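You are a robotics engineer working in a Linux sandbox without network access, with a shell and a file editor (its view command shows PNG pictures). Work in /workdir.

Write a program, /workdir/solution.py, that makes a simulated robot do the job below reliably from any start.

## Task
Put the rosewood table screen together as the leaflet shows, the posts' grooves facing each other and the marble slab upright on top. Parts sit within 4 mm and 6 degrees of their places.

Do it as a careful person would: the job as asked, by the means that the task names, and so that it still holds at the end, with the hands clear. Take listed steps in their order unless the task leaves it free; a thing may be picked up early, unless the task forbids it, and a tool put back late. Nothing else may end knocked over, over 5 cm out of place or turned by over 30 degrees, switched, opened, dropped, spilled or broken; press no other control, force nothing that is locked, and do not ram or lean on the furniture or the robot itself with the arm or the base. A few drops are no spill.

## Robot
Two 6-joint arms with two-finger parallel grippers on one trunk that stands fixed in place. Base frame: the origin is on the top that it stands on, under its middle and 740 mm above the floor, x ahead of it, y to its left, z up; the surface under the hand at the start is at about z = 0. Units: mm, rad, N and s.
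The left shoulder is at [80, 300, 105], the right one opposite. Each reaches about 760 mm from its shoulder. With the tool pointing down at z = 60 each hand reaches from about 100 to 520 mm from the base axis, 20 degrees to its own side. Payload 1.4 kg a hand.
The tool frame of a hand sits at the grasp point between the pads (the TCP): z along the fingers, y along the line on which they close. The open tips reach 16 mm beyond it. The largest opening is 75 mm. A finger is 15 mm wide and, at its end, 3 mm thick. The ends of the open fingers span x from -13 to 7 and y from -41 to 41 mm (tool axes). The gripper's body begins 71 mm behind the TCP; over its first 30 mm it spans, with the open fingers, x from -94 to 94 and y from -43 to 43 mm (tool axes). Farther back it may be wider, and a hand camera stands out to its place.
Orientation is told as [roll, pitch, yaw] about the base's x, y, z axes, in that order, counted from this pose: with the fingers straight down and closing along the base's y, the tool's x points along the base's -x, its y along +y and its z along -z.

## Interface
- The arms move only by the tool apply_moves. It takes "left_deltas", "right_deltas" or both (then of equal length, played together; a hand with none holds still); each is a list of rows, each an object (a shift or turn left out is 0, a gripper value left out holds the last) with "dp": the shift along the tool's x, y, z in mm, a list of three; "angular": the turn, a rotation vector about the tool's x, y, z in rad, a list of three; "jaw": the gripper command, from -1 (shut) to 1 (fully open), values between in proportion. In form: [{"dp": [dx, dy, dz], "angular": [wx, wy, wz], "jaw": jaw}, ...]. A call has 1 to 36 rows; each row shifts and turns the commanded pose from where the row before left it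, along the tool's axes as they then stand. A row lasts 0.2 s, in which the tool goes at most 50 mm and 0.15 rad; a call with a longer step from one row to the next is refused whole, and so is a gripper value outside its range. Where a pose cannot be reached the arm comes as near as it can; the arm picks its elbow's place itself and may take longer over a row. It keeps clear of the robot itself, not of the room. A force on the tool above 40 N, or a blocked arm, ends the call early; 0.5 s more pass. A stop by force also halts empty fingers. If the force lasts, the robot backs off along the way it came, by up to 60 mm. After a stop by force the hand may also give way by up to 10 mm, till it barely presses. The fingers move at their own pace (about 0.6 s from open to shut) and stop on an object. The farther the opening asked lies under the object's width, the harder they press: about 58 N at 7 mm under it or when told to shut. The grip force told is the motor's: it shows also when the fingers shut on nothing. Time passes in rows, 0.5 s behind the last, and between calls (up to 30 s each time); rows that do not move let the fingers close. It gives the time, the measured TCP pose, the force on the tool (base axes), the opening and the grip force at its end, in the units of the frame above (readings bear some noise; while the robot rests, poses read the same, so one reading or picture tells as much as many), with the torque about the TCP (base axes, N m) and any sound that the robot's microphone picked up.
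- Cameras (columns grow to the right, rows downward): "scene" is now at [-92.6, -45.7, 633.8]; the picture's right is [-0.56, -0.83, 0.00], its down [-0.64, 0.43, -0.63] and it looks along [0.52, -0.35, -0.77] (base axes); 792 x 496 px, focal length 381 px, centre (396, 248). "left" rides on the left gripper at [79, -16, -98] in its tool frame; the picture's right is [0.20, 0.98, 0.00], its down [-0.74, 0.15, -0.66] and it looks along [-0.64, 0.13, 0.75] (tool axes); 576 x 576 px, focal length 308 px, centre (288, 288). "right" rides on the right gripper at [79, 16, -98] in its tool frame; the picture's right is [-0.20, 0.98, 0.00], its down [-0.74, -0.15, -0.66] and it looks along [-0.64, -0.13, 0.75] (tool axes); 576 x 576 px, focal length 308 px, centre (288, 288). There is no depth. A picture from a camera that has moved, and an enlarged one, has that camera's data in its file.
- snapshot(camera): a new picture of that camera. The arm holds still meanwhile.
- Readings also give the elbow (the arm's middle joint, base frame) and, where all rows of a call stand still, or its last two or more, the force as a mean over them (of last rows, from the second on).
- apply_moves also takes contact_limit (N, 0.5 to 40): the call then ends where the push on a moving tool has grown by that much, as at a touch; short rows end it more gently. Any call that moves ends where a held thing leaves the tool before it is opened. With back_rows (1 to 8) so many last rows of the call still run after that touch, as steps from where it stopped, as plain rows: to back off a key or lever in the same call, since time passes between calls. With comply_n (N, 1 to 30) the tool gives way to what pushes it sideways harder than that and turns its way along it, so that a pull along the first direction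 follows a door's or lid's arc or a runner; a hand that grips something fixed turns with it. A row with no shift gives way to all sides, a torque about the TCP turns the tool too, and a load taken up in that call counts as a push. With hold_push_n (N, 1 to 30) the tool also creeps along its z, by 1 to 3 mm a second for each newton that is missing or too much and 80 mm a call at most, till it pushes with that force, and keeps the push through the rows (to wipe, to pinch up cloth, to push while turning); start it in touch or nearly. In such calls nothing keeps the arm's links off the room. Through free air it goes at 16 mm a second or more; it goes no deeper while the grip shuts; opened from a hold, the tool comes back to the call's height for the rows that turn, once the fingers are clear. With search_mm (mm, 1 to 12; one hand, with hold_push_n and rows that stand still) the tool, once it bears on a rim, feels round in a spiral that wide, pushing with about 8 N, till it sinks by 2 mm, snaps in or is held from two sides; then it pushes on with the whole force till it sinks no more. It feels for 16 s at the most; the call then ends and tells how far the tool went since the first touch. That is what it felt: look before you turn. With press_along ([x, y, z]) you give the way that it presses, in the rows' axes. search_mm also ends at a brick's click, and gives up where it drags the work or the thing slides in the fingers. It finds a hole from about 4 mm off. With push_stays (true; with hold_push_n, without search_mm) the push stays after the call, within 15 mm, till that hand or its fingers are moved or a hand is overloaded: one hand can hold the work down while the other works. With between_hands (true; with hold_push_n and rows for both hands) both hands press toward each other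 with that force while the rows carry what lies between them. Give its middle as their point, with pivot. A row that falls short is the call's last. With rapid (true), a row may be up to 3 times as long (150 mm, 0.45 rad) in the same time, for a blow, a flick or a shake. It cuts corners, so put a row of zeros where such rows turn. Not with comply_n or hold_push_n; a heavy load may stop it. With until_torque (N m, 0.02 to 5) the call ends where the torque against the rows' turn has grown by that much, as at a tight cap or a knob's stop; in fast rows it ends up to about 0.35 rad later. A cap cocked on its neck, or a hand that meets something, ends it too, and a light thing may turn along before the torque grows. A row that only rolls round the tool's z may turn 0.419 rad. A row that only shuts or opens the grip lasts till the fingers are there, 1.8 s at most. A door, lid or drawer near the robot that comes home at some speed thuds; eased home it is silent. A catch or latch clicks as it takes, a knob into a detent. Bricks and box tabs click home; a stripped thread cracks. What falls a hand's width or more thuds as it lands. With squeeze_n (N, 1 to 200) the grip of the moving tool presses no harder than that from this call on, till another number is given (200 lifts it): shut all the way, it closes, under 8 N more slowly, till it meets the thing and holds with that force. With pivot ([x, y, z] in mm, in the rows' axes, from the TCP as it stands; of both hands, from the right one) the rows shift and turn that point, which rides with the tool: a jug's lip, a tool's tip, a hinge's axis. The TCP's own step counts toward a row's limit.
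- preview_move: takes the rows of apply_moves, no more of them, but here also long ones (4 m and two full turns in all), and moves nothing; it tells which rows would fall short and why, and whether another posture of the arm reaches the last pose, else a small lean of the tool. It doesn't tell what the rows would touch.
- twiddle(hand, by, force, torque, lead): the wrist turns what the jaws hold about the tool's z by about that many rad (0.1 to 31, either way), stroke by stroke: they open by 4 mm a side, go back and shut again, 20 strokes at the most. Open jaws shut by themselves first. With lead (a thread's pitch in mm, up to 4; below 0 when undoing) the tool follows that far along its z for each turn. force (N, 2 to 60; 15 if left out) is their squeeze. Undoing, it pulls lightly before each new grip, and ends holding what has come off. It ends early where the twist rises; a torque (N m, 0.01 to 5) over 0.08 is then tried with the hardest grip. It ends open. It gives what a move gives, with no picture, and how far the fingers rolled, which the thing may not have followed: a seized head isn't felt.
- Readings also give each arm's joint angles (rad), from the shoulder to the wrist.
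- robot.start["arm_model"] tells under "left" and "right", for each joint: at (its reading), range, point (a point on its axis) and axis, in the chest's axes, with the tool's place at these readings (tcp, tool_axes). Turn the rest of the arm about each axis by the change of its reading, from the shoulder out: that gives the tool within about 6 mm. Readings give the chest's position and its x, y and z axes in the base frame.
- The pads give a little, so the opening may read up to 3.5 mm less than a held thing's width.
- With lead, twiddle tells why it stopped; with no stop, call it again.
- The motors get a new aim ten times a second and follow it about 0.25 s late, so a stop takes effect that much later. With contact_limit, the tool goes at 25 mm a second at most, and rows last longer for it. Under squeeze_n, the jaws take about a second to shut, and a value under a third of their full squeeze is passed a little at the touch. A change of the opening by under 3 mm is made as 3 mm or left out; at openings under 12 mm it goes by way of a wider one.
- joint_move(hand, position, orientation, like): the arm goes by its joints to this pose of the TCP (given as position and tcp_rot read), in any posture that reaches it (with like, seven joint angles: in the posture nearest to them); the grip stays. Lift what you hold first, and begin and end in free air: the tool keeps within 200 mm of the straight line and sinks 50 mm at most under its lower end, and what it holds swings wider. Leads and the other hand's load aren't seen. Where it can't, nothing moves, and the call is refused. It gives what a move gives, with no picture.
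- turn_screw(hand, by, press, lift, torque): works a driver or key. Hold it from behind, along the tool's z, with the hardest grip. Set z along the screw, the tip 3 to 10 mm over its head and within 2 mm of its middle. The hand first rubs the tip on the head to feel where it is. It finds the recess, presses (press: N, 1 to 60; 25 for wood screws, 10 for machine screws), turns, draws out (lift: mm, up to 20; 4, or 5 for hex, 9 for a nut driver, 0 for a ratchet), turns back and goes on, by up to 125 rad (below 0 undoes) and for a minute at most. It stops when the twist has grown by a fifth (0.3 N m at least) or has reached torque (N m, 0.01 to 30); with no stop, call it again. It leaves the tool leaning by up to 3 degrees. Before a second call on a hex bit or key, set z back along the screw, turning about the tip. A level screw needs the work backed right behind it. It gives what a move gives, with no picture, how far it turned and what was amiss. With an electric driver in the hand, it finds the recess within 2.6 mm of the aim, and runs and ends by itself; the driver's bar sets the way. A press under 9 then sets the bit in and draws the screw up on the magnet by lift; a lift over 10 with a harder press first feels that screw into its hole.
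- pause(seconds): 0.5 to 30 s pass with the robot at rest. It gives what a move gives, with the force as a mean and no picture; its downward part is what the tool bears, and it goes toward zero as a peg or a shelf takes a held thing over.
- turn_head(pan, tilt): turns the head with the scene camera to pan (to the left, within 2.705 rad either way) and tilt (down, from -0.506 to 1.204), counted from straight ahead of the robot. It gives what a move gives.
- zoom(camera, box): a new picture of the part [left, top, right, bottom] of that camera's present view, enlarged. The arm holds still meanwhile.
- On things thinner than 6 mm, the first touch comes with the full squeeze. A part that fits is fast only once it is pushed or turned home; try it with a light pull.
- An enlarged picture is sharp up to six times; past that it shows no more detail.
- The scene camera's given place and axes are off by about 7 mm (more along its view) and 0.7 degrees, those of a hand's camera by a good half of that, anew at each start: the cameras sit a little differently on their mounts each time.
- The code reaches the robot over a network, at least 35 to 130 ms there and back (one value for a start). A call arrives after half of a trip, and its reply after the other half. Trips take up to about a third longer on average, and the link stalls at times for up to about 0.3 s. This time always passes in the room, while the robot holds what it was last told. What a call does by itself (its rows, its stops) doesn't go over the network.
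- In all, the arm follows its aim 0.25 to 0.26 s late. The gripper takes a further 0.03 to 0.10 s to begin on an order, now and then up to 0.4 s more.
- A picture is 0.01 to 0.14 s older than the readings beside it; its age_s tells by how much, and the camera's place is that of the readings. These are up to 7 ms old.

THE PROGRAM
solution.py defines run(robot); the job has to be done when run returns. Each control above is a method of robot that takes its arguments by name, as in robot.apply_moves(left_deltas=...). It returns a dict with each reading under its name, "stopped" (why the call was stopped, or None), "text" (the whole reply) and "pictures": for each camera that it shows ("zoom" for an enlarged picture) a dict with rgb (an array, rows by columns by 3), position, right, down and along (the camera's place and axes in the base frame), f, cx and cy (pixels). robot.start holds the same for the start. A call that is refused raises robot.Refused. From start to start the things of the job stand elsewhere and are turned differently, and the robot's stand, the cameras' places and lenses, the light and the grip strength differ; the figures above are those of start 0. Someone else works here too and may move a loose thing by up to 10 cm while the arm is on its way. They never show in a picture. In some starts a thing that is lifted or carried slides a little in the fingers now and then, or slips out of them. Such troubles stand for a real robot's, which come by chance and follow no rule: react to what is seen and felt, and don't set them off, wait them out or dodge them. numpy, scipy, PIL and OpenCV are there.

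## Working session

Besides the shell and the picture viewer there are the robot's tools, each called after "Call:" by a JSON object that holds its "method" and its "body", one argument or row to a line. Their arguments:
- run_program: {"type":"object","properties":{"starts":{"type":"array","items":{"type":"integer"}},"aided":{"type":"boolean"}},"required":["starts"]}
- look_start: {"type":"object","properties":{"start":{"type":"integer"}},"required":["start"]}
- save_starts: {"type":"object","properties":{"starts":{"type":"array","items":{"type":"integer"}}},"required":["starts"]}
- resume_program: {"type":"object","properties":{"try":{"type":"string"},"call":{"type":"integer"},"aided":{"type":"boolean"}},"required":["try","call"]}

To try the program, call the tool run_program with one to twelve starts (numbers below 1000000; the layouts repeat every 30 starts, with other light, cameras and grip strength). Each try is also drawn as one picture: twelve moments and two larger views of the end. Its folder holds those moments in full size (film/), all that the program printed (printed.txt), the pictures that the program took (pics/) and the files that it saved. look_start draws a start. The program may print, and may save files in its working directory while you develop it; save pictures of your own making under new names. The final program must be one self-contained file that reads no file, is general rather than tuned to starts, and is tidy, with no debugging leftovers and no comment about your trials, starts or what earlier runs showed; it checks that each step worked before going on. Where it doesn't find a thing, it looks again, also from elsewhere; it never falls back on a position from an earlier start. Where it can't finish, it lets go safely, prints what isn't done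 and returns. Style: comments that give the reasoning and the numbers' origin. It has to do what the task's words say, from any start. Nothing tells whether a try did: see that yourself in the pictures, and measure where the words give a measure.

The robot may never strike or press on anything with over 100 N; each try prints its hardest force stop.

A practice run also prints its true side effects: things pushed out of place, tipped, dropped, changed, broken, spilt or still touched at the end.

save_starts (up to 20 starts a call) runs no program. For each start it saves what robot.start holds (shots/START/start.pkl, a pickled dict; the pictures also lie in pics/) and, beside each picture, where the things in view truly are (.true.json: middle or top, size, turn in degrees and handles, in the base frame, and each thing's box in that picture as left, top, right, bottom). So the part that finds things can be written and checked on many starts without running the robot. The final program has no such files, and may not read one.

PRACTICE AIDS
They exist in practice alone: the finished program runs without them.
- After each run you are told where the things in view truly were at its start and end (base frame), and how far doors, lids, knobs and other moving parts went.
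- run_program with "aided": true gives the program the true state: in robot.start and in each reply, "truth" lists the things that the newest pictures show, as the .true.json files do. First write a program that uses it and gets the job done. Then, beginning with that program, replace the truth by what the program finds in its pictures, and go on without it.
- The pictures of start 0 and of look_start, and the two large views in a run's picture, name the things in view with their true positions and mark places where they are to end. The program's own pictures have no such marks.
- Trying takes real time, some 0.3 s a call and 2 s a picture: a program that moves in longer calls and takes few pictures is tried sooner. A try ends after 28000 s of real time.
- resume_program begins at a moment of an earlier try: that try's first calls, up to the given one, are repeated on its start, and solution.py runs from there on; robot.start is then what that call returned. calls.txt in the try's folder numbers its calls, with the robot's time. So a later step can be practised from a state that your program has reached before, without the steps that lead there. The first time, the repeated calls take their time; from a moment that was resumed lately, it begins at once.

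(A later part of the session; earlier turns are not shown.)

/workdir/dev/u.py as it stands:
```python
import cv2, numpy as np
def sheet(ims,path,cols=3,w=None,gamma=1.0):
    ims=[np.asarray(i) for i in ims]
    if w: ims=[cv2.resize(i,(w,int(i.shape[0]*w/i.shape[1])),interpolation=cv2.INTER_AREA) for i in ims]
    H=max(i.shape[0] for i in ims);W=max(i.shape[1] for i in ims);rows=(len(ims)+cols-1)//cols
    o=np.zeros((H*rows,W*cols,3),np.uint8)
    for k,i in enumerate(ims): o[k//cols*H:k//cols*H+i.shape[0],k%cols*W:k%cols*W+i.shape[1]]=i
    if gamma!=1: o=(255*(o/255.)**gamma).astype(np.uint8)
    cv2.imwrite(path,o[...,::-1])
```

```bash
cd /workdir; sed -n 1,330p src/g_plan.py
```

```text
# ---------------------------------------------------------------------------------------------
# Where an arm has room
# ---------------------------------------------------------------------------------------------

TIGHT = 2.5            # least clearance of a hand that creeps, guided by a close look
ROOMY = 18.0           # clearance on the way: a moving arm trails its aim and cuts corners
SLACK_NOW, SLACK_LATER = 0.07, 0.13    # rad to spare in the joints, now and for later steps
WALL = 3000.0
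DETOURS = np.array([(0, 0, 40), (0, 0, 90), (0, 0, 150), (60, 0, 40), (-60, 0, 40), (0, 60, 40), (0, -60, 40),
                    (40, 90, 120), (40, -90, 120)])    # shifts of the hand that may lead round an obstacle


def grown(points, margin):
    """Outline from above of the points, with a margin round it."""
    angles = np.arange(16 if margin else 1) * np.pi / 8
    points = points[:, None, :2] + margin * np.c_[np.cos(angles), np.sin(angles)]
    return cv2.convexHull(points.reshape(-1, 2).astype(np.float32))[:, 0]


def prisms_of(bodies, margin=0.0):
    """Outline from above and height of each solid."""
    solids = [apply(pose, solid) for body, pose in bodies for solid in body.solids]
    return [(grown(solid, margin), solid[:, 2].max() + margin) for solid in solids]


def bodies_of(scene, without=()):
    return [(shape_of(name), pose) for name, pose in scene.items() if name not in without]


def open_skin(side, grasp):
    return hand_skin(side, grasp.opening)


def laden_skin(side, grasp, name):
    return np.vstack([hand_skin(side, grasp.width), apply(inverse(grasp.pose), shape_of(name).skin)])


class Space:
    """Obstacles as a relief with 1 mm cells.  Nothing here overhangs, so up is always free.

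    `terraces` are nested outlines with the height that is to be kept inside them; outside the
    first there is wall.  `arm` is the linkage that is to move among the obstacles.
    """

    def __init__(self, prisms, terraces=(), arm=None):
        self.prisms, self.terraces, self.arm = sorted(prisms, key=lambda prism: prism[1]), terraces, arm
        outlines = np.vstack([outline for outline, _ in terraces or prisms])
        self.origin = outlines.min(0) - 45
        self.size = (outlines.max(0) + 45 - self.origin).astype(int)
        self.reliefs = {}

    def relief(self, margin):
        """Heights in tenths of a millimetre, grown by the margin."""
        if margin not in self.reliefs:
            heights = np.full(self.size[::-1], 10 * (WALL if self.terraces else -WALL), np.int16)
            for outline, top in self.terraces:
                cv2.fillConvexPoly(heights, (outline - self.origin).astype(np.int32), 10 * (top + margin))
            for outline, top in self.prisms:
                outline = np.round((outline - self.origin) * 8).astype(np.int32)
                cv2.fillConvexPoly(heights, outline, 10 * float(top + margin), shift=3)
                cv2.polylines(heights, [outline], True, 10 * float(top + margin), int(2 * margin), shift=3)
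            self.reliefs[margin] = heights
        return self.reliefs[margin]

    def clear(self, points, margin, table=True):
        """Whether all points (along the last axis but one) keep the margin, also from the table."""
        x = np.clip(points[..., 0] + (0.5 - self.origin[0]), 0, self.size[0] - 1).astype(int)
        y = np.clip(points[..., 1] + (0.5 - self.origin[1]), 0, self.size[1] - 1).astype(int)
        heights = self.relief(margin)[y, x] / 10
        return (points[..., 2] > (np.maximum(heights, margin) if table else heights)).all(-1)

    def tightness(self, side, grasp, hand):
        """Cost of how near the hand, shut or open, comes to anything."""
        skin = apply(hand, np.vstack([hand_skin(side, grasp.width), open_skin(side, grasp)]))
        cost = np.inf
        for margin, then in ((TIGHT, 3.0), (4.0, 1.0), (6.5, 0.0)):
            if skin[:, 2].min() < TIGHT or not self.clear(skin, margin, table=False):
                break
            cost = then
        return cost

    def fits(self, q, skin, margin, table=True, arm_margin=ROOMY):
        """Whether the arm, with these points on its tool, is in reach and clear, for each row of q."""
        # To be held back does no harm, so for a pick in a tight spot it may be risked.
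        good = (slack(q) > 0.03) & ~self.arm.guarded(q, min(2 * margin - 7, 10))
        links = self.arm.links(q[good])
        arm = np.concatenate([apply(links[link], LINKS[link].skin[::3]) for link in (2, 3)], 1)
        good[good] = self.clear(apply(links[-1], skin), margin, table) & self.clear(arm, max(margin, arm_margin))
        return good

    def strain(self, hands, rise, least):
        """Cost of reaching each of these tool poses and of rising from it; infinite if impossible."""
        spare = np.minimum(*(slack(self.arm.joints(shift(z=z) @ hands)) for z in (0, rise)))
        far = np.linalg.norm(hands[..., :2, 3] - self.arm.base[:2, 3], axis=-1)
        # Far out the arm is softer and less exact.  Keeping to one arm saves getting to know the other.
        cost = 20 * np.maximum(0.28 - spare, 0) + np.maximum(far - 420, 0) / 80 + 0.5 * (self.arm.side == 'left')
        return np.where(spare > least, cost, np.inf)

    def reach(self, grasp, poses, rise, least, margin):
        """Cost of holding a part at each of many poses; the check of the clearance is coarse."""
        hands = poses @ grasp.pose
        cost = self.strain(hands, rise, least)
        good = np.isfinite(cost)
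        skin = open_skin(self.arm.side, grasp)[::17]
        good[good] = self.fits(self.arm.joints(hands[good]), skin, margin, table=False)
        return np.where(good, cost + grasp.cost, np.inf)

    def way_out(self, hand, skin):
        """Shifts to the corners of a way from a tight spot into free air, or None."""
        way = self.straight_way(hand, skin)
        if way is not None:
            return way[None]
        if self.fits(self.arm.joints(shift(z=[4]) @ hand), skin, TIGHT - 0.5)[0]:
            for rise in (40 * UP, 64 * UP):
                way = self.straight_way(shift(*rise) @ hand, skin)
                if way is not None:
                    return np.array([rise, rise + way])
        return None

    def straight_way(self, hand, skin):
        """The shift along a short straight way into free air, or None."""
        # The fingers close along a level line, and slide off a part at right angles to it.
        level = apply(turn(Z, np.array([0, 4, 1, 3, 5, 7, 2, 6]) * np.pi / 4), np.cross(hand[None, :3, 1], UP))[:, 0]
        ways = [UP] + [unit(way + rise * UP) for rise in (1.5, 0.5, 0) for way in level]
        found = []
        for way in ways:
            steps = np.arange(1, 45)[:, None] * 4.0 * way
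            q = self.arm.joints(shift(*steps.T) @ hand)
            for k in range(1, min([len(steps)] + [end for end, _ in found]), 2):
                if slack(q[k]) < 0.05 or not self.fits(q[k - 1:k + 1], skin, TIGHT - 0.5).all():
                    break
                if self.fits(q[k:k + 1], skin, ROOMY + 2)[0]:
                    found.append((k - 8, steps[k]))    # a later way has to be 30 mm shorter to win
                    break
        return found[-1][1] if found else None

    def route(self, start, goal, skin, margin):
        """Joint angles of the corners of the shortest free way through some likely postures, or None."""
        ends = np.clip([start, goal], JOINT_LOW + 0.04, JOINT_HIGH - 0.04)    # either may be at a limit
        aside = self.arm.joints(shift(*DETOURS.T)[:, None] @ self.arm.tool(ends)).reshape(-1, 6)
        reared = [q + share * (np.r_[q[0], PARKED[1:4], q[4:]] - q) for q in ends for share in (0.35, 0.7, 1)]
        lifted = [q - [0, shoulder, elbow, 0, 0, 0] for q in ends
                  for shoulder, elbow in ((0.15, 0), (0.3, 0), (0.5, 0), (0.3, -0.1), (0.6, -0.15), (0, 0.2))]
        nodes = np.vstack([aside, reared, lifted, *(np.r_[q[0], PARKED[1:]] for q in ends)])
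        nodes = np.vstack([ends, nodes[self.fits(nodes, skin, margin) & (slack(nodes) > 0.05)]])
        lengths = np.linalg.norm((nodes[:, None] - nodes) * [1, 1, 1, 0.6, 0.5, 0.3], axis=2) + 0.1

        @functools.cache
        def free(i, j):
            way = self.arm.between(nodes[i], nodes[j], 12)
            return all(self.fits(way[k::4], skin, margin, arm_margin=margin).all() for k in (2, 0, 1, 3))

        # Checking a leg is slow, so only those of the shortest way are checked, and struck out.
        while (onward := dijkstra(lengths, indices=1, return_predecessors=True)[1])[0] >= 0:
            path = [0]
            while path[-1] != 1:
                path.append(onward[path[-1]])
            blocked = next((leg for leg in zip(path, path[1:]) if not free(*leg)), None)
            if blocked is None:
                return [*nodes[path[1:-1]], goal]
            lengths[blocked] = lengths[blocked[::-1]] = np.inf
        return None


def inside(outline, points):
    normals = (np.roll(outline, -1, 0) - outline)[:, ::-1] * [-1, 1]
    return (points[..., :2] @ normals.T >= (outline * normals).sum(1)).all(-1)


class Room:
    """What is not part of the job: the robot's fixed parts, the resting arm, other kits and walls."""

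    def __init__(self, belief, parked, first_reach):
        self.belief, self.parked, self.first_reach = belief, parked, first_reach
        self.known = np.zeros((0, 3))
        self.limits = self.top = self.terraces = None

    def widen(self, scene):
        """Table and room are convex, so all is safe that lies between things known to be safe."""
        middle = np.mean([pose[:3, 3] for name, pose in scene.items() if kind_of(name) != 'leaflet'], 0)
        for name, pose in scene.items():
            if kind_of(name) != 'leaflet':
                self.known = np.vstack([self.known, apply(pose, shape_of(name).corners)])
            elif abs(inverse(pose)[0] @ [*middle, 1]) < 340:    # not the leaflet of the next kit
                self.known = np.vstack([self.known, apply(pose, box((-210, 210), [0], [0]))])
        # The robot stands on the table, too.  The things lie well inside the table's rim.
        feet = np.clip(self.known, [30, -300, 0], [30, 300, 0])
        points = np.vstack([self.known, feet])
        self.top = grown(points, 45)
        # A robot is set up where it can turn about: its elbows stand out by 190 mm.
        turrets = np.array([arm.base[:3, 3] for arm in NOMINAL.values()])
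        self.limits = grown(np.vstack([grown(points, 170), grown(self.first_reach, 30), grown(turrets, 215)]), 0)
        # Beyond this kit's place stands another: small blocks nearby, a column farther off.
        self.terraces = [(self.limits, 150.0), (grown(points, 170), 40.0), (self.top, -WALL)]

    def farther_out(self, side):
        """The resting posture, turned away from the other arm as far as the room is known to be free."""
        best, outward = self.parked[side], np.sign(NOMINAL[side].base[1, 3])
        for yaw in np.arange(best[0] * outward + 0.1, 0.85, 0.1):
            q = np.r_[yaw * outward, best[1:]]
            if not all(inside(self.limits, apply(pose, body.corners)).all()
                       for body, pose in NOMINAL[side].bodies(q, WIDEST)):
                break
            best = q
        return best

    def spots(self, step):
        """A grid of poses on the table, within good reach of an arm."""
        places = np.mgrid[100:560:step, -640:640:step].reshape(2, -1).T
        away = np.min([np.linalg.norm(places - arm.base[:2, 3], axis=1) for arm in NOMINAL.values()], 0)
        places = places[inside(self.top, places) & (away < 440)]
        return (shift(*places.T)[:, None] @ turn(Z, np.arange(0, 360, 15) * DEG)).reshape(-1, 4, 4)

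    def space(self, side, bodies):
        """The space for this arm, or for a thing on the table (side None)."""
        resting = [piece for other in SIDES if side not in (None, other)
                   for piece in self.belief.linkage(other).bodies(self.parked[other], WIDEST)]
        # The robot holds an arm back when it comes within some 28 mm of the other.
        prisms = prisms_of(bodies + self.belief.fixed_bodies()) + prisms_of(resting, 28.0)
        return Space(prisms, self.terraces, side and self.belief.linkage(side))


# ---------------------------------------------------------------------------------------------
# Planning.  Costs are on one scale, on which an extra pick and place is ten.
# ---------------------------------------------------------------------------------------------

HOVER = 8.0            # height over the mouth of a seat at which a part is lined up
LIFT_OUT = SLOT_DEPTH + HOVER
EXTRA_MOVE = 10.0
# Degrees by which the hand may lean sideways, as the pads will square the part up: away from the
# slab, which stands right beside the panel, or toward a part at the limit of its reach.
LEANS = {'panel': (0, 5, -5, 7, -7, 9, -9)}
# Heights from which a bar may slide home by itself, as the hand cannot always follow between the posts.
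# The panel always does: pushed down with a tenon beside its groove, it would wedge 16 mm above its seat.
DROPS = {'panel': range(24, 33, 4), 'rail': range(0, 37, 4)}
OUT_OF_REACH = 35.0    # a seat for which the stand will have to be dragged, with its parts in it

# One pick and place.  `hand` is the tool's pose at the pick and `goal` the part's at the end, both
# in the base frame; the part is let go `drop` above the goal, which lies in `seat`, if in any.
# `ways` lead into free air: from the pick, from the lifted part, from the entry and from the goal.
Move = namedtuple('Move', 'name side grasp hand goal seat drop ways', defaults=[None])
NO_MOVE = (np.inf, None)


def entry_of(name, pose, seated):
    """Where a part waits before it goes down to this pose; a bracket also keeps off its post."""
    kind = kind_of(name)
    if not seated:
        return shift(z=LIFT_OUT) @ pose
    return shift(z=TRAVEL[kind] + HOVER) @ pose @ shift(x=-4.0 * (kind == 'bracket'))


def frame_of(seats):
    """The stand with parts in these seats, in its own frame."""
    return Space(prisms_of(bodies_of({'stand': np.eye(4), **{seat: SEATS[seat] for seat in seats}})))


def free_ways(*ends):
    """The ways into free air from these (space, pose of the hand, skin); None if one is blocked."""
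    ways = []
    for space, hand, skin in ends:
        ways.append(space.way_out(hand, skin))
        if ways[-1] is None:
            return None
    return ways


def cheapest(options):
    """Tuples that begin with a cost: the finite ones, cheapest first."""
    return sorted((option for option in options if np.isfinite(option[0])), key=lambda option: option[0])


class Planner:
    """Finds the next move for one state of the work.

    `scene` has the poses of all things; `standing` tells which part stands in which seat, and
    `filled` which of these seats are done (a post may stand in its mortise but face wrongly).
    A way to hold a thing is a `key`, (side, number of the grasp); `failed` lists the
    (name, side, grasp) that have led to trouble.
    """

    def __init__(self, room, scene, standing, filled, failed):
        self.room, self.standing, self.filled, self.failed = room, standing, filled, failed
        self.scene = {**scene, **{standing[seat]: scene['stand'] @ SEATS[seat] for seat in filled}}
        self.assembly = frozenset(['stand', *standing.values()])
        self.low = frozenset(name for name in scene if kind_of(name) in ('post', 'rail')) - self.assembly
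        self.spaces, self.known_picks, self.known_ways = {}, {}, {}
        self.to_fill = sorted((seat for seat in SEATS if seat not in filled), key=lambda seat: seat not in standing)
        # The leaflet's order is kept, but the seats of one kind may be filled in any order.
        self.next_seats = [seat for seat in self.to_fill if kind_of(seat) == kind_of(self.to_fill[0])]
        if self.to_fill[0] in standing:
            del self.next_seats[1:]

    def moved(self, name, goal):
        """The planner for the same state with one thing elsewhere."""
        change, family = goal @ inverse(self.scene[name]), self.assembly if name == 'stand' else [name]
        scene = {other: change @ pose if other in family else pose for other, pose in self.scene.items()}
        return Planner(self.room, scene, self.standing, self.filled, self.failed)

    def space(self, side, without=frozenset()):
        if (side, without) not in self.spaces:
            self.spaces[side, without] = self.room.space(side, bodies_of(self.scene, without))
        return self.spaces[side, without]

    def parts_for(self, seat):
        if seat in self.standing:
            return [self.standing[seat]]
        return [name for name in self.scene if kind_of(name) == kind_of(seat) and name not in self.assembly]

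    def gone_by(self, seat):
        """The things that will have left their present places by this seat's turn."""
        return frozenset(name for name in self.scene if kind_of(name) in ORDER[:ORDER.index(kind_of(seat))])

    def picks(self, name, gone=frozenset()):
        """{key: (cost, tool pose)} for taking a thing from where it is."""
        if (name, gone) in self.known_picks:
            return self.known_picks[name, gone]
        found = self.known_picks[name, gone] = {}
        leans = np.array(LEANS.get(kind_of(name), [0]) if name not in self.assembly else [0])
        # A bracket that stands would tip out of the shallow grips that are meant for a toppled one.
        grasps = [(number, grasp) for number, grasp in enumerate(GRASPS[kind_of(name)])
                  if grasp.square or kind_of(name) != 'bracket' or self.scene[name][2, Z] < 0.5]
        for side, (number, grasp) in itertools.product(SIDES, grasps):
            space, key = self.space(side, gone | {name}), (side, number)
            hand = self.scene[name] @ grasp.pose
            pads = shift(*(hand @ shift(z=10))[:3, 3]) @ turn(Z, np.arctan2(hand[1, 1], hand[0, 1]) - np.pi / 2)
            raised = shift(z=(grasp.opening / 2 + 4) * np.abs(leans) * DEG)    # the lower finger keeps its height
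            hands = raised @ pads @ turn(X, leans * DEG) @ inverse(pads) @ hand
            costs = space.strain(hands, LIFT_OUT + 12, SLACK_NOW) + np.abs(leans) / 2
            costs += sum(6 * np.exp(-np.dot(gap(grasp.pose, tried[2].pose), [1 / 30, 1 / (20 * DEG)]))
```

```bash
cd /workdir; sed -n 331,600p src/g_plan.py; cat src/h_arm.py
```

```text
                         for tried in self.failed if tried[:2] == (name, side))
            for cost, hand in cheapest(zip(costs, hands)):
                if cost < found.get(key, NO_MOVE)[0]:
                    cost += space.tightness(side, grasp, hand)
                    if cost < found.get(key, NO_MOVE)[0]:
                        found[key] = cost, hand
        return found

    def rest_of(self, name, as_it_lies=False):
        """How a thing can be set down on the table for a new grip; None if it cannot."""
        kind = kind_of(name)
        if kind not in RESTS or name in self.standing.values():
            return None
        # A post stays on the side it lies on: the fingers cannot get under it to roll it.
        rests = RESTS[kind][:None if as_it_lies or kind == 'post' else 1]
        return max(rests, key=lambda rest: rest[2, :3] @ self.scene[name][2, :3])

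    def table_keys(self, name, as_it_lies=False):
        """The ways to hold a thing that keep the hand off the table when it rests there."""
        rest = self.rest_of(name, as_it_lies)
        return [(side, number) for side in SIDES for number, grasp in enumerate(GRASPS[kind_of(name)])
                if rest is not None and apply(rest @ grasp.pose, open_skin(side, grasp))[:, 2].min() > TIGHT]

    def beginnings(self, name, gone):
        """{key: rough cost} of getting a thing into the hand, at once or with a new grip."""
        costs = {key: cost for key, (cost, _) in self.picks(name, gone).items()}
        extra = EXTRA_MOVE * (2.0 if kind_of(name) == 'bracket' else 1.2)    # a standing bracket may topple
        return {**{key: extra + min(costs.values(), default=np.inf) for key in self.table_keys(name)}, **costs}

    def holds(self, seat, pose, present, stands, keys, least):
        """{key: (cost for each pose of the stand, drop)} for holding a part at a pose on the stand."""
        kind, frame, found = kind_of(seat), frame_of(present), {}
        for side, number in keys:
            grasp, space = GRASPS[kind][number], self.space(side, self.assembly | self.gone_by(seat) | self.low)
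            for drop in DROPS.get(kind, [0]) if grasp.square else ():
                end = shift(z=drop) @ pose
                tight = frame.tightness(side, grasp, end @ grasp.pose)
                if np.isfinite(tight):
                    cost = space.reach(grasp, stands @ end, TRAVEL[kind] + HOVER + 14 - drop, least, 100 * least)
                    found[side, number] = cost + tight + drop / 6, drop
                    break
        return found

    def endings(self, seat, present, stands, keys, least):
        """Options (cost for each pose of the stand, key, pose on the stand, drop) for a seat."""
        kind = kind_of(seat)
        poses = [(SEATS[seat] @ symmetry, 0.0) for symmetry in SYMMETRIES[kind]]
        if kind == 'post' and seat not in self.standing:
            # A hand that has raised a post is on its groove's side, where the other post may be.
            # The tenon is square, so the post can be set in facing away and turned afterwards.
            tops = [(side, n) for side in SIDES for n, grasp in enumerate(GRASPS[kind]) if grasp.pose[2, 3] > 105]
            right = self.holds(seat, SEATS[seat], present, stands, tops, least)
            for wrong in SEATS[seat] @ turn(Z, np.array([90, -90, 180]) * DEG):
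                twists = [cost + right[key][0] for key, (cost, _) in
                          self.holds(seat, wrong, present, stands, right, least).items()]
                if twists:
                    poses.append((wrong, EXTRA_MOVE + np.min(twists, 0)))
        return [(cost + extra, key, pose, drop) for pose, extra in poses
                for key, (cost, drop) in self.holds(seat, pose, present, stands, keys, least).items()]

    def ways_out(self, name, key):
        """The ways into free air from a pick, for the open hand and the laden one; None if blocked."""
        if (name, key) not in self.known_ways:
            side, grasp, hand = key[0], GRASPS[kind_of(name)][key[1]], self.picks(name)[key][1]
            lifted = entry_of(name, hand @ inverse(grasp.pose), name in self.standing.values()) @ grasp.pose
            self.known_ways[name, key] = free_ways(
                (self.space(side), hand, open_skin(side, grasp)),
                (self.space(side, frozenset([name])), lifted, laden_skin(side, grasp, name)))
        return self.known_ways[name, key]

    def takeable(self, name, options, count):
        """The first few options (cost, key, ...) whose picks have a way out."""
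        return itertools.islice((option for option in options if self.ways_out(name, option[1])), count)

    def first_passable(self, name, options, seat, helps=bool):
        """(cost, move) for the cheapest of the options (cost, key, goal, drop) that has free ways."""
        for cost, key, goal, drop in self.takeable(name, cheapest(options), 16):
            side, grasp, hand = key[0], GRASPS[kind_of(name)][key[1]], self.picks(name)[key][1]
            during, laden = self.space(side, frozenset([name])), laden_skin(side, grasp, name)
            after = self.room.space(side, bodies_of({**self.scene, name: goal}))
            entry = entry_of(name, goal, bool(seat)) @ grasp.pose
            ways_in = free_ways((during, entry, laden),
                                (after, shift(z=drop) @ goal @ grasp.pose, open_skin(side, grasp)))
            if ways_in:
                move = Move(name, side, grasp, hand, goal, seat, drop, self.ways_out(name, key) + ways_in)
                lifted = entry_of(name, hand @ inverse(grasp.pose), name in self.standing.values()) @ grasp.pose
                start, end = (during.arm.joints(shift(*way[-1]) @ at) for way, at in zip(move.ways[1:3], (lifted, entry)))
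                if during.route(start, end, laden[::5], 12.0) and helps(move):
                    return cost, move
        return NO_MOVE

    def is_free(self, name, poses, margin, without=frozenset()):
        """Whether the table is free for a thing at each of these poses."""
        skin = apply(poses, shape_of(name).skin[::5])
        return (self.space(None, without | {name}).clear(skin, margin, table=False)
                & inside(self.room.top, skin[:, ::5]).all(1))

    def at_table(self, name, key, poses):
        space = self.space(key[0], frozenset([name]))
        return space.reach(GRASPS[kind_of(name)][key[1]], poses, LIFT_OUT + 12, SLACK_LATER, 14.0)

    def lay(self, name, poses, then, helps=bool, as_it_lies=False):
        """(cost, move) that sets a thing down at one of the poses; `then` is what follows on each."""
        poses, then, options = poses[np.isfinite(then)], then[np.isfinite(then)], []
        keys = set(self.table_keys(name, as_it_lies))
        picks = [(cost, key) for key, (cost, _) in self.picks(name).items() if key in keys]
        # Beside the best spot another good one is offered, as a spot may turn out to be walled in.
        random = np.random.default_rng(len(self.failed))
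        for cost, key in picks if len(poses) else ():
            costs = cost + self.at_table(name, key, poses) + then
            other = (costs + random.uniform(0, 4, len(poses))).argmin()
            options += [(costs[k], key, poses[k], 0) for k in {costs.argmin(), other}]
        return self.first_passable(name, options, None, helps)

    def relay(self, name, worth, future, helps=bool, as_it_lies=False):
        """(cost, move) that sets a thing down where it can be taken with a better grip.

        `worth` tells for each key what the rest costs; `future` is the planner for that time.
        """
        wanted = cheapest((worth.get(key, np.inf), key) for key in self.table_keys(name, as_it_lies))[:12]
        if not wanted:
            return NO_MOVE
        poses = self.room.spots(30) @ self.rest_of(name, as_it_lies)
        poses = poses[self.is_free(name, poses, 25.0) & future.is_free(name, poses, 25.0)]
        then = np.min([cost + future.at_table(name, key, poses) for cost, key in wanted], 0)
        far = np.linalg.norm(poses[:, :3, 3] - self.scene[name][:3, 3], axis=1)
        if kind_of(name) == 'bracket':    # should it topple, it has to be picked up from there
            then += sum(1.5 * ~self.is_free(name, poses, margin) for margin in (55.0, 85.0))
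        return self.lay(name, poses, EXTRA_MOVE + then + far / 150, helps, as_it_lies)

    def options_for(self, seat, present):
        """Options (cost, key, goal, drop) for a seat with the stand where it is, and the best for each key."""
        stand, names = self.scene['stand'], self.parts_for(seat)
        keys = {key for name in names for key in [*self.picks(name), *self.table_keys(name)]}
        options = cheapest((cost[0], key, stand @ pose, drop) for cost, key, pose, drop in
                           self.endings(seat, present, stand[None], sorted(keys), SLACK_NOW))
        return options, {key: cost for cost, key, _, _ in reversed(options)}

    def set_in(self, name, seat, options):
        """(cost, move) that takes a part straight to a seat by one of these options."""
        picks = self.picks(name)
        return self.first_passable(name, [(picks[key][0] + cost, key, *more)
                                          for cost, key, *more in options if key in picks], seat)

    def part_move(self):
        """The best move that brings a next part toward its seat with the stand where it is, or None."""
        tasks, seats = [], self.next_seats
        if not self.standing:
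            # The bare stand is the same after half a turn; the order of its two seats matters.
            seats = [seats[self.outlook(self.scene['stand'] @ BOTH_WAYS, SLACK_NOW + 0.02).argmin()]]
        for seat in seats:
            options, worth = self.options_for(seat, [other for other in self.standing if other != seat])
            tasks += [(options[0][0], name, seat, options, worth) for name in self.parts_for(seat) if options]
        best = NO_MOVE
        for least, name, seat, options, _ in cheapest(tasks):
            if least < best[0]:
                best = min(best, self.set_in(name, seat, options), key=lambda found: found[0])
        for least, name, seat, options, worth in cheapest(tasks):
            if least + 1.5 * EXTRA_MOVE < best[0]:
                cost, move = self.relay(name, worth, self,
                                        lambda move: self.moved(name, move.goal).set_in(name, seat, options)[1])
                if cost + 0.5 * EXTRA_MOVE < best[0]:
                    return move
        return best[1] or self.relay_toppled()

    def relay_toppled(self):
        """A move that lays a toppled bracket where it can be stood up again, or None."""
        for name in self.parts_for(self.next_seats[0]):
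            if kind_of(name) == 'bracket' and self.scene[name][2, Z] < 0.5:
                return self.relay(name, dict.fromkeys(self.table_keys(name), 0.0), self, as_it_lies=True)[1]
        return None

    def outlook(self, stands, least):
        """Cost of the rest of the job for each pose of the stand."""
        total, can_go_on, present = 0, False, list(self.filled)
        for seat in self.to_fill:
            starts = [self.beginnings(name, self.gone_by(seat)) for name in self.parts_for(seat)]
            options = self.endings(seat, present, stands, sorted({key for start in starts for key in start}), least)
            # Any of the loose parts may be the one that is left for this seat.
            cost = np.mean([np.min([np.full(len(stands), OUT_OF_REACH)] + [start[key] + cost for cost, key, _, _ in options
                                                                          if key in start], 0) for start in starts], 0)
            total, present = total + cost, present + [seat]
            can_go_on |= (cost < OUT_OF_REACH) & (seat in self.next_seats[:4 if self.standing else 1])
        return np.where(can_go_on, total, np.inf)

    def better_places(self, go_on_here):
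        """Poses for the stand that are worth the move, their costs, and the things that lie there."""
        here, stands = self.scene['stand'], self.room.spots(20)
        stands = stands[self.is_free('stand', stands, 14.0, self.assembly | self.low)]
        skin = apply(stands, SHAPES['stand'].skin[::5])
        blocks = {name: ~Space(prisms_of([(shape_of(name), self.scene[name])])).clear(skin, 14.0, table=False)
                  for name in self.low}
        offsets = inverse(here) @ stands
        effort = np.linalg.norm(offsets[:, :2, 3], axis=1) / 100 + np.abs(np.arctan2(offsets[:, 1, 0], offsets[:, 0, 0]))
        costs = self.outlook(stands, SLACK_LATER) + EXTRA_MOVE * (1 + sum(blocks.values()))
        costs += effort * (4.0 if self.standing else 0.2)
        worthwhile = costs < (self.outlook(here @ BOTH_WAYS, SLACK_NOW + 0.02).min() if go_on_here else np.inf)
        order = np.argsort(costs)[:worthwhile.sum()]
        return stands[order], costs[order], [[name for name in blocks if blocks[name][k]] for k in order]

    def lift_stand(self, goal):
        """The first move that carries the bare stand to the goal, or None."""
        goals = goal @ BOTH_WAYS
        worth = {key: self.at_table('stand', key, goals).min() for key in self.table_keys('stand')}
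        return self.lay('stand', goals, np.zeros(2))[1] or self.relay(
            'stand', worth, self, lambda move: self.moved('stand', move.goal).lay('stand', goals, np.zeros(2))[1])[1]

    def drag_stand(self, goal):
        """The first of at most three moves that drag the stand with its parts to the goal, or None."""
        start, frame = self.scene['stand'], Space(prisms_of(bodies_of({seat: SEATS[seat] for seat in self.standing})))
        way = np.concatenate([start[None], straight(start, goal, 10, 0.05)])
        if not self.is_free('stand', way[2:], 4.0, self.assembly).all():
            return None
        legs = [(self.space(side, self.assembly).reach(grasp, way, 20.0, SLACK_NOW + 0.03, 8.0)
                 + frame.tightness(side, grasp, grasp.pose), side, grasp) for side in SIDES for grasp in DRAG_GRASPS]
        at, first = 0, None
        for _ in range(3):
            ends = [at + np.isinf(np.append(costs[at:], np.inf)).argmax() - 1 for costs, _, _ in legs]
            best = max(range(len(legs)), key=lambda k: (ends[k], -legs[k][0][at:ends[k] + 1].max(initial=0)))
            if ends[best] <= at:
                return None
            at, (_, side, grasp) = ends[best], legs[best]
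            first = first or Move('stand', side, grasp, start @ grasp.pose, way[at], None, 0)
            if at == len(way) - 1:
                ways = free_ways(*((state.space(first.side), state.scene['stand'] @ first.grasp.pose, open_skin(*first[1:3]))
                                   for state in (self, self.moved('stand', first.goal))))
                return ways and first._replace(ways=[ways[0], None, None, ways[1]])
        return None

    def next_move(self, may_move_stand):
        """The best move now, or None.  Once it bears a part the stand is moved only if it has to be."""
        move = self.part_move()
        if move and (self.standing or not may_move_stand):
            return move
        tried = []
        for goal, _, in_the_way in zip(*self.better_places(bool(move))):
            if len(tried) > 25:
                break
            if any(far < 25 and angle < 0.2 for far, angle in (gap(goal, other) for other in tried)):
                continue
            tried.append(goal)
            future = self.moved('stand', goal)
            if in_the_way:
                seat = next(seat for seat in self.to_fill if kind_of(seat) == kind_of(in_the_way[0]))
                first = self.relay(in_the_way[0], future.options_for(seat, list(self.filled))[1], future)[1]
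            else:
                first = self.drag_stand(goal) if self.standing else self.lift_stand(goal)
            if first and (in_the_way or future.part_move()):
                return first
        return move


# ---------------------------------------------------------------------------------------------
# Moving an arm
# ---------------------------------------------------------------------------------------------

MOST_ROWS = 36
CREEP = 3.0            # mm a row; at this even pace the joints' friction stays the same
RUN_UP = 12.0          # mm of such motion after which the friction has settled
# N mm per rad, from pressing on the table.  The wrist is little more than a hinge.
STIFFNESS = np.array([80e3, 80e3, 80e3, 8e3, 8e3, 8e3])
# rad by which friction holds each joint short of its aim, and more for each N m that it bears;
# from moving the joints to and fro.
FRICTION = np.array([4, 3, 4, 5, 5, 5]) / 1000
FRICTION_PER_TORQUE = np.array([0, 1.2, 0.3, 0, 0, 0]) / 1000


class Arm:
    """Goals are true poses of the tool.  The aim sent to the motors differs from the goal by the
    believed error of the readings, and by a lead that makes up for friction and sag."""

    def __init__(self, robot, belief, side):
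        self.robot, self.belief, self.side, self.nominal = robot, belief, side, NOMINAL[side]
        self.mirror = np.array([-1, 1, 1, 1, -1, -1]) if side == 'left' else np.ones(6)
        self.squeezing = False
        self.restart(robot.start)
        # At the start the fingertips are within some millimetres of where they are read.
        belief.observe(None, side, self.aim, np.diag([1, 1, 1, 0, 0, 0]) / 4.0 ** 2)

    def reading(self, reply):
        rotation = Rotation.from_euler('xyz', reply[f'{self.side}_tcp_rot']).as_matrix()
        return make_pose(rotation, reply[f'{self.side}_position']) @ FINGERS_DOWN

    def restart(self, reply):
        """At the start, after a stop and after falling short, the robot aims at where the arm is."""
        self.aim = self.reading(reply)
        self.note(reply)
        self.goal, self.heading, self.lead = self.joints(), np.zeros(6), np.zeros(6)

    def note(self, reply):
        """Take in a reply.  Joint and tool readings bear separate noise, so both are used."""
        told = np.array(reply[f'{self.side}_joint angles'])
        told = self.mirror * np.r_[told[[0, 1, 3, 4]], np.pi / 2 - told[5], -told[6]]
        solved = self.nominal.joints(self.reading(reply))
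        self.note_joints(told if np.isnan(solved).any() else (told + solved) / 2,
                         reply[f'{self.side}_gripper_width'])

    def note_joints(self, joints, opening):
        self.belief.read_arm(self.side, joints, self.nominal.joints(self.aim), opening)

    def pose(self):
        return self.belief.pose(self.side)

    def joints(self):
        return self.belief.joints[self.side]

    def opening(self):
        return self.belief.opening[self.side]

    def check(self, reply):
        if reply['stopped']:
            self.restart(reply)
            raise Trouble(f"the {self.side} arm was {reply['stopped']}")
        if 'short by' in reply['text']:
            self.restart(reply)
        self.note(reply)

    def play(self, rows):
        self.check(self.robot.apply_moves(**{f'{self.side}_deltas': rows}))

    def anchor(self):
        """Rows only add to the robot's own aim, which is not told; a joint move sets it outright."""
        q = self.goal * self.mirror
        with contextlib.suppress(self.robot.Refused):
            self.check(self.robot.joint_move(
                hand=self.side, position=self.aim[:3, 3].tolist(),
                orientation=Rotation.from_matrix((self.aim @ FINGERS_DOWN)[:3, :3]).as_euler('xyz').tolist(),
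                like=[q[0], q[1], 0.0, q[2], q[3], np.pi / 2 - q[4], -q[5]]))

    def set_opening(self, opening):
        self.squeezing = opening == 0
        self.play([{'jaw': 2 * opening / WIDEST - 1}])

    def bracing(self, q, newtons, point):
        """The lead with which this point of the tool pushes straight up, without moving."""
        links = self.nominal.links(q)
        point = links[-1][:3] @ [*point, 1]
        return newtons / STIFFNESS * [np.cross(link[:3, axis], point - link[:3, 3])[2]
                                      for link, axis in zip(links, JOINT_AXES)]

    def follow(self, way, push=0.0, point=(0, 0, 0)):
        """Lead the joints through these readings, one to a row, and push a point of the tool down."""
        aims = [self.aim]
        for q in way:
            # Friction changes sides as soon as a joint turns back.
            self.heading, self.goal = np.clip(self.heading + (q - self.goal) / 0.002, -1, 1), q
            friction = FRICTION + FRICTION_PER_TORQUE * np.abs(self.belief.torques(self.side, q))
            q = (q + self.lead + friction * self.heading
                 + self.bracing(q, *self.belief.load[self.side]) - self.bracing(q, push, point))
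            aim = self.nominal.tool(np.clip(q, JOINT_LOW + 0.005, JOINT_HIGH - 0.005))
            aims.extend(straight(aims[-1], aim, 45.0, 0.145))
        motions = [untwist(inverse(a) @ b).tolist() for a, b in zip(aims, aims[1:])]
        for first in range(0, len(motions), MOST_ROWS):
            self.aim = aims[:first + MOST_ROWS + 1][-1]
            self.play([{'dp': motion[:3], 'angular': motion[3:]} for motion in motions[first:first + MOST_ROWS]])

    def joints_for(self, goal):
        """What the joints will read when the tool is truly at the goal."""
        q = self.joints()
        for _ in range(2):
            q = self.belief.linkage(self.side, q).joints(goal)
            if slack(q) < -0.02:
                raise Trouble(f'a pose is out of reach of the {self.side} arm')
        return q

    def line(self, goals, step=CREEP, push=0.0, point=(0, 0, 0)):
        """Go straight to one goal or through several, at this many mm a row, pushing a point down."""
        corners = [self.goal, *map(self.joints_for, np.reshape(goals, (-1, 4, 4)))]
        way = []
        for a, b in zip(corners, corners[1:]):
            poses = straight(self.nominal.tool(a), self.nominal.tool(b), step, step / 100)
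            way += [*self.nominal.joints(poses[:-1]), b]
        self.follow([q for q in way if np.isfinite(q).all()], push, point)

    def swing(self, corners):
        """Go through these joint readings, all joints evenly; only for free air."""
        self.lead = np.zeros(6)
        for corner in corners:
            self.follow(self.nominal.between(self.goal, corner, 30))
        self.anchor()

    def rear(self):
        """Raise the hand by some 40 mm with the shoulder alone, which is always within reach."""
        self.follow(self.nominal.between(self.goal, self.goal - [0, 0.12, 0, 0, 0, 0], 8))

    def travel(self, space, q, skin, margins):
        """Go round the obstacles to these joint angles, keeping the widest margin that allows it."""
        for margin in margins:
            corners = space.route(self.joints(), q, skin, margin)
            if corners:
                self.swing(corners)
                return True
        return False

    def miss(self, goal, point=(0, 0, 0)):
        """From where this point of the tool is, to where it should be."""
        return (goal - self.pose())[:3] @ [*point, 1]

    def learn(self, goal, share=1.0):
        """Add a share of what the joints fall short of the goal to the lead."""
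        self.lead = np.clip(self.lead + share * (self.joints_for(goal) - self.joints()), -0.06, 0.06)

    def settle(self, goal, back, tolerance, point=(0, 0, 0)):
        """Come to the goal from the direction `back`, until the point is true across that direction.

        Friction is known only roughly.  Arriving just as the arm will go on makes what is left of
        it repeat, so that the lead can take it out.  Every move also scatters by up to 1 mm, so
        later rounds count for less.
        """
        far = np.inf
        for share in (1.0, 0.7, 0.5, 0.5):
            self.line([shift(*RUN_UP * unit(back)) @ goal, goal])
            miss = self.miss(goal, point)
            before, far = far, np.linalg.norm(miss)
            if far > max(8.0, 0.7 * before):
                self.lead = np.zeros(6)
                raise Trouble(f'the {self.side} arm is held back')
            close = np.linalg.norm(np.cross(miss, unit(back))) < tolerance and far < 2 * tolerance
            self.learn(goal, 0.5 if close else share)
            if close:
                return
```

```bash
cd /workdir/dev; cat t5.py; echo ------; cat dbg.py; echo ------; cat lg; echo -----; cat so.py; ls ../runs/049_start152 | head -30
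```

```text
import time,sys
from core import *
import k0,pickle;from lay import *
def world(s,seed=0):
    r=pickle.load(open(f'/workdir/shots/{s}/start.pkl','rb'));P=poses(s)
    if 'post2' not in P: P['post2']=shift(280,-430,0)@turn(Z,1.5)@RESTS['post'][0]
    if 'leaflet1' not in P:
        c=P['stand'][:2,3];P['leaflet1']=shift({19:385,7:500,16:480,12:450,22:440}.get(s,470),c[1])@turn(Z,-np.pi/2)
    q={h:NOMINAL[h].joints(k0.read(r,h)) for h in SIDES};parked={h:np.r_[q[h][0],PARKED[1:]] for h in SIDES}
    reach=np.vstack([apply(T,b.corners) for h in SIDES for qq in (q[h],parked[h]) for b,T in NOMINAL[h].bodies(qq,75)])
    room=Room(Belief(),parked,reach);room.widen(P)
    for h in SIDES: room.parked[h]=room.farther_out(h)
    return P,room
def desc(m):
    g=m.grasp.pose;h=m.goal@g;return f"{m.name}:{m.side[0]}"+(f">({m.goal[0,3]:.0f},{m.goal[1,3]:.0f},{np.degrees(np.arctan2(m.goal[1,0],m.goal[0,0])):.0f})" if not m.seat else '')+f"t{np.degrees(np.arccos(min(1,-h[2,2]))):.0f}"+(f"d{m.drop}" if m.drop else '')
def play(s,stop=99):
    P,room=world(s);standing={};filled=set();out=[];t=time.time();n=0
    for it in range(22):
        if len(filled)==9: break
        pl=Planner(room,P,standing,filled,[])
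        if it==stop: return pl
        m=pl.next_move(n<4)
        if m is None: out.append(f'STUCK{it}');break
        out.append(desc(m))
        if m.name=='stand': P=pl.moved('stand',m.goal).scene;n+=1
        else:
            P={**P,m.name:m.goal}
            if m.seat:
                standing[m.seat]=m.name;L=inverse(P['stand'])@m.goal
                if min(gap(L,SEATS[m.seat]@y)[1] for y in SYMMETRIES[kind_of(m.name)])<.1: filled.add(m.seat)
    import resource;print(s,'%.0fs %dMB'%(time.time()-t,resource.getrusage(0).ru_maxrss/1e3),len(out),' '.join(out).replace('bracket','b').replace('post','p').replace('stand','S'),flush=True)
    return pl
if __name__=='__main__':
  for s in map(int,sys.argv[1:]): play(s)
------

# ======================= development appendix =======================
import pickle as _pk, time as _tm, traceback as _tb, base64 as _b64, zlib as _zl, sys as _sys
np.set_printoptions(precision=1, suppress=True, linewidth=220)
_LOG = open('log.txt', 'w'); _S = dict(calls=0, n=0, t0=_tm.time(), truth=None, t=0, pics=0)
OPT = dict(overlay=True, maxsteps=99)
def L(*a): print(f"[{_S['calls']}]", *a, file=_LOG, flush=True)
_print = print
def P(*a): _print(*a, flush=True); L('##', *a)
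def print(*a, **k): _print(*a, **k) if k else P(f"c{_S['calls']}", *a)
def tw(T): return untwist(T) * [1, 1, 1, 1 / DEG, 1 / DEG, 1 / DEG]
class _Robot:
    def __init__(s, r): s.r = r; s.start = r.start; s.Refused = r.Refused
    def __getattr__(s, n):
        f = getattr(s.r, n)
        def g(**k):
            _S['calls'] += 1; r = f(**k); _S['t'] = r.get('t', _S['t'])
            if n in ('zoom', 'snapshot'): _S['pics'] += 1
            if r.get('truth'): _S['truth'] = r['truth']
            if 'short by' in r.get('text', ''): P('SHORT', _S['calls'], [l[:200] for l in r['text'].split('\n') if 'short by' in l][:1])
            if r.get('stopped'): L('## STOP', n, r['stopped'])
            _S['last'] = r if 'right_ft_force' in r else _S.get('last')
            for key in r:
                if 'sound' in key and r[key]: P('SOUND', r[key])
            return r
        return g
def _overlay(view, members, pose, others, text, size=400):
    edges, _ = visible_edges(view, members, pose, others)
    px = view.project(apply(pose, edges.points)); im = (255 * (view.rgb / 255) ** 0.7).astype(np.uint8)
    if len(px): lo = px.min(0) - 25; hi = px.max(0) + 25; c = (lo + hi) / 2; h = max(hi - lo) / 2
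    else: c = view.size / 2; h = max(view.size) / 2
    s = size / (2 * h); M = np.array([[s, 0, size / 2 - s * c[0]], [0, s, size / 2 - s * c[1]]])
    im = cv2.warpAffine(im, M, (size, size), flags=cv2.INTER_CUBIC)
    for p, w in zip(px, edges.weights):
        q = M @ [*p, 1]; cv2.circle(im, (int(round(q[0])), int(round(q[1]))), 0, (0, 255, 0) if w == 1 else (0, 255, 255), 1)
    cv2.putText(im, text, (3, 12), 0, 0.42, (255, 255, 0), 1)
    return im
_OV = []
def _wrap(cls, name):
    def deco(f):
        o = getattr(cls, name); setattr(cls, name, lambda s, *a, **k: f(o, s, *a, **k))
    return deco
@_wrap(Eyes, 'fit')
def _(o, s, view, name, *a, **k):
    f = o(s, view, name, *a, **k); _S.setdefault('fits', []).append((name, f, s.belief.relative(view.camera, name)[0], s.model(view, name))); return f
def _report(view, res, taken=None):
    fits = _S.pop('fits', []); good = [x for x in fits if x[1]]
    if not good: return
    name, f, exp, (mem, oth) = max(good, key=lambda x: x[1].support if res == 'id' or str(res).startswith('risen') else 2 * (x[1] is taken) + (x is fits[0]))
    txt = f"{len(_OV)} c{_S['calls']} {view.camera[0]} {name} {res}{'-MOVED' if taken else ''} " + '/'.join(f'{x[1].support:.2f}' for x in good) + f' sh{f.shown:.2f}'
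    L('  fit', txt, 'f', round(view.focal), tw(inverse(exp) @ f.pose))
    _OV.append(cv2.imencode('.jpg', _overlay(view, mem, f.pose, oth, txt)[..., ::-1], [1, 90])[1])
@_wrap(Eyes, 'recognise')
def _(o, s, view, name, *a, **k):
    _S.pop('fits', None); _S['taken'] = None; r = o(s, view, name, *a, **k); _report(view, r, _S['taken']); return r
_outdoes = outdoes
def outdoes(view, a, b):
    r = _outdoes(view, a, b)
    if r: _S['taken'] = a
    return r
_slide_of = slide_of
def slide_of(*a):
    r = _slide_of(*a)
    if r: L('## slab slid', r)
    return r
@_wrap(Job, 'progress')
def _(o, s):
    r = o(s)
    if s.belief.parent.get('slab') == 'stand' and _S.get('prog') != _S['calls']:
        _S['prog'] = _S['calls']; L('## offsets', *[f"{n}{(s.belief.local[n] @ [*shape_of(n).centre, 1] - SEATS[k] @ [*shape_of(n).centre, 1])[:3]}" for k, n in r[0].items() if kind_of(n) in ('post', 'slab')])
    return r
@_wrap(Eyes, 'credit')
def _(o, s, view, name, fit):
    r = o(s, view, name, fit); L(f'    credit {name} support {fit.support:.2f} match {_S["match"]:.2f} size {fit.edges.weights.sum():.0f} -> {r:.0f}'); return r
_colour_match = colour_match
def colour_match(*a):
    _S['match'] = _colour_match(*a); return _S['match']
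@_wrap(Eyes, 'view')
def _(o, s, *a, **k):
    _S['view'] = o(s, *a, **k); return _S['view']
@_wrap(Eyes, 'identify')
def _(o, s, *a, **k):
    _S.pop('fits', None); r = o(s, *a, **k); _report(_S['view'], 'id'); return r
_OBS = []
@_wrap(Belief, 'observe')
def _(o, s, observer, name, measured, information):
    if observer: _OBS.append(dict(call=_S['calls'], observer=observer, name=name, measured=measured, information=information, parent=s.parent[name], local=s.local[name], cam=s.local[observer],
                     head=s.local.get('head'), joints=dict(s.joints), lag=dict(s.lag), load=dict(s.load)))
    return o(s, observer, name, measured, information)
@_wrap(Arm, 'learn')
def _(o, s, goal, *a):
    L('    learn miss', s.miss(goal), 'lead', s.lead * 1000); return o(s, goal, *a)
@_wrap(Job, 'rub')
def _(o, s, arm, hand, point, hop, radius):
    m = arm.miss(hand, point); r = o(s, arm, hand, point, hop, radius); L('## rub', np.abs(radius).max().round(1), m, '->', arm.miss(hand, point)); _S['seq'][-1] += '*'; return r
@_wrap(Arm, 'line')
def _(o, s, goals, *a, **k):
    r = o(s, goals, *a, **k); g = np.reshape(goals, (-1, 4, 4))[-1]
    L('   line to', g[:3, 3], 'miss', s.miss(g), 'F', np.array(_S['last'][s.side + '_ft_force']), 'w', round(s.opening(), 1)); return r
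@_wrap(Arm, 'settle')
def _(o, s, goal, back, tol, point=(0, 0, 0)):
    r = o(s, goal, back, tol, point); L('   settled', s.miss(goal, point), 'rot', tw(inverse(s.pose()) @ goal)[3:], 'F', np.array(_S['last'][s.side + '_ft_force'])); return r
@_wrap(Arm, 'swing')
def _(o, s, q):
    r = o(s, q); q = q[-1]; L('   swing', s.side, q.round(2).tolist(), 'err mrad', (q - s.joints()) * 1000); return r
@_wrap(Arm, 'set_opening')
def _(o, s, w):
    r = o(s, w); L('   jaw', w, '->', s.opening()); return r
def _desc(m):
    h = m.goal @ m.grasp.pose
    return f"{m.name}:{m.side[0]} -> {m.seat or (m.goal[:2, 3].round().tolist(), round(np.degrees(np.arctan2(m.goal[1, 0], m.goal[0, 0]))))} tilt {np.degrees(np.arccos(min(1,-h[2, 2]))):.0f} drop {m.drop}"
@_wrap(Planner, 'next_move')
def _(o, s, *a, **k):
    t = _tm.time(); m = o(s, *a, **k)
    L(f"## c{_S['calls']} {_tm.time() - _S['t0']:.0f}s plan({_tm.time() - t:.0f}s)", m and _desc(m)); m and L('ways', m.ways); _S.setdefault('seq', []).append(m and m.name[0] + m.name[-1] + m.side[0] + ('' if m.seat else '>')); return m
@_wrap(Job, 'take_stock')
def _(o, s):
    if s.troubles > OPT.get('maxtroubles', 4): raise SystemError('max troubles')
    L('## take stock'); return o(s)
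@_wrap(Job, 'way_down')
def _(o, s, name, spot):
    r = o(s, name, spot)
    if spot.parent == 'stand' and kind_of(name) in BARS: L('   tops', *[(s.belief.local[p] @ [4, 0, 125, 1])[:2] for p in s.posts()])
    return r
@_wrap(Eyes, 'has_risen')
def _(o, s, cam, name):
    _S.pop('fits', None); r = o(s, cam, name); _report(_S['view'], f'risen{r}'); return r
@_wrap(Job, 'step')
def _(o, s):
    _S['n'] += 1
    if _S['n'] > OPT['maxsteps'] or s.troubles > OPT.get('maxtroubles', 4): raise SystemError('max steps')
    _save(s, f"state_{_S['calls']}.pkl")
    for n, T in s.belief.scene().items(): L('  at', n, (T @ [*shape_of(n).centre, 1])[:3], 'rel', tw(s.belief.local[n]))
    return o(s)
class _Pk(_pk.Pickler):
    def persistent_id(s, o):
        if isinstance(o, _Robot): return 'robot'
        if isinstance(o, np.ndarray) and o.ndim == 3 and o.size > 300000: return 'img'
        if isinstance(o, type) and o.__name__ in globals() and globals()[o.__name__] is o and o.__module__ == Job.__module__: return 'cls' + o.__name__
def _dump(o):
    if isinstance(o, _Robot): return ('@robot',)
    if isinstance(o, Belief) and _S.get('inb'): return ('@belief',)
    if type(o).__name__ in ('Job', 'Belief', 'Arm', 'Eyes', 'View', 'Room'):
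        return ('@obj', type(o).__name__, {k: [] if k == 'failed' else _dump(v) for k, v in vars(o).items() if k not in ('rgb', 'channels', 'robot', 'belief', 'arms', 'nominal')})
    if isinstance(o, dict): return {k: _dump(v) if k != 'failed' else [] for k, v in o.items()}
    return o
def _load(o):
    if isinstance(o, tuple) and o and isinstance(o[0], str) and o[0] == '@obj':
        x = object.__new__(globals()[o[1]]); x.__dict__.update({k: _load(v) for k, v in o[2].items()}); return x
    if isinstance(o, dict): return {k: _load(v) for k, v in o.items()}
    return o
def _save(job, path):
    try: _pk.dump(dict(job=_dump(job), belief=_dump(job.belief), arms=_dump(job.arms), calls=_S['calls']), open(path, 'wb'))
    except Exception as e: P('save failed', repr(e))
def _restore(d, robot, job=None):
    d = _load(d); j = d['job']
    if job is not None: job.__dict__.update(vars(j)); j = job
    j.belief = d['belief']; j.arms = d['arms']; _S['calls'] = d['calls']
    for x in (j.eyes, *j.arms.values()): x.robot = robot; x.belief = j.belief
    j.eyes.arms = j.arms; j.robot = robot; j.room.belief = j.belief
    for k, a in j.arms.items():
        a.nominal = NOMINAL[k]
        if not hasattr(a, 'goal'): a.goal = a.nominal.joints(a.aim); a.heading = np.zeros(6); a.lead = np.zeros(6)
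        if np.isscalar(j.belief.load[k]): j.belief.load[k] = NO_LOAD
    return j
STATE = None
_run = run
def run(robot):
    R = _Robot(robot)
    globals().update({k: v for k, v in OPT.items() if k.isupper()})
    if STATE:
        d = _pk.loads(_zl.decompress(_b64.b64decode(STATE)))
        Job.__init__ = lambda s, r: _restore(d, r, s) and None
        Job.wake = lambda s: None
        if not OPT.get('stock'):
            _w, _t = Job.withdraw, Job.take_stock
            def _once(s): Job.withdraw, Job.take_stock = _w, _t
            Job.withdraw = lambda s: None; Job.take_stock = _once
    try: _run(R)
    except Exception as e: P('EXC', repr(e)); L(_tb.format_exc()); isinstance(e, (Trouble, SystemError)) or print(''.join(_tb.format_tb(e.__traceback__)[-2:])[-400:])
    _pk.dump(_OV, open('ov.pkl', 'wb')); _pk.dump(_OBS, open('obs.pkl', 'wb'))
    P(*_S.get('seq', [])); P(f"end calls {_S['calls']} pics {_S['pics']} real {_tm.time() - _S['t0']:.0f}s sim {_S['t']:.0f}s")
------
#!/bin/bash
# lg RUN_START FROM TO [extra grep -v]
f=$(ls -d /workdir/runs/0*$1/log.txt | head -1)
grep -v -E "swing|\]   at |ways|learn miss${4:+|$4}" $f | awk -F'[][]' -v a=$2 -v b=$3 '$2+0>=a && $2+0<=b' | cut -c1-160 | sed -E 's/ +/ /g; s/\[ /[/g'
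-----
import pickle,sys,glob,cv2
from u import sheet
d=glob.glob(f"/workdir/runs/0*{sys.argv[1]}")[0];O=pickle.load(open(d+'/ov.pkl','rb'));idx=[]
for a in sys.argv[2:]:
    idx+=list(range(len(O)))[slice(*[int(x) if x else None for x in a.split(':')])] if ':' in a else [int(a)]
sheet([cv2.imdecode(O[i],1)[...,::-1] for i in idx],'/tmp/a.png',cols=4 if len(idx)>6 else 3)
calls.txt
film
film.png
log.txt
obs.pkl
ov.pkl
pics
printed.txt
solution.py
state_101.pkl
state_137.pkl
state_172.pkl
state_213.pkl
state_240.pkl
state_273.pkl
state_304.pkl
state_31.pkl
state_336.pkl
state_371.pkl
state_400.pkl
state_432.pkl
state_465.pkl
state_49.pkl
state_640.pkl
state_77.pkl
```

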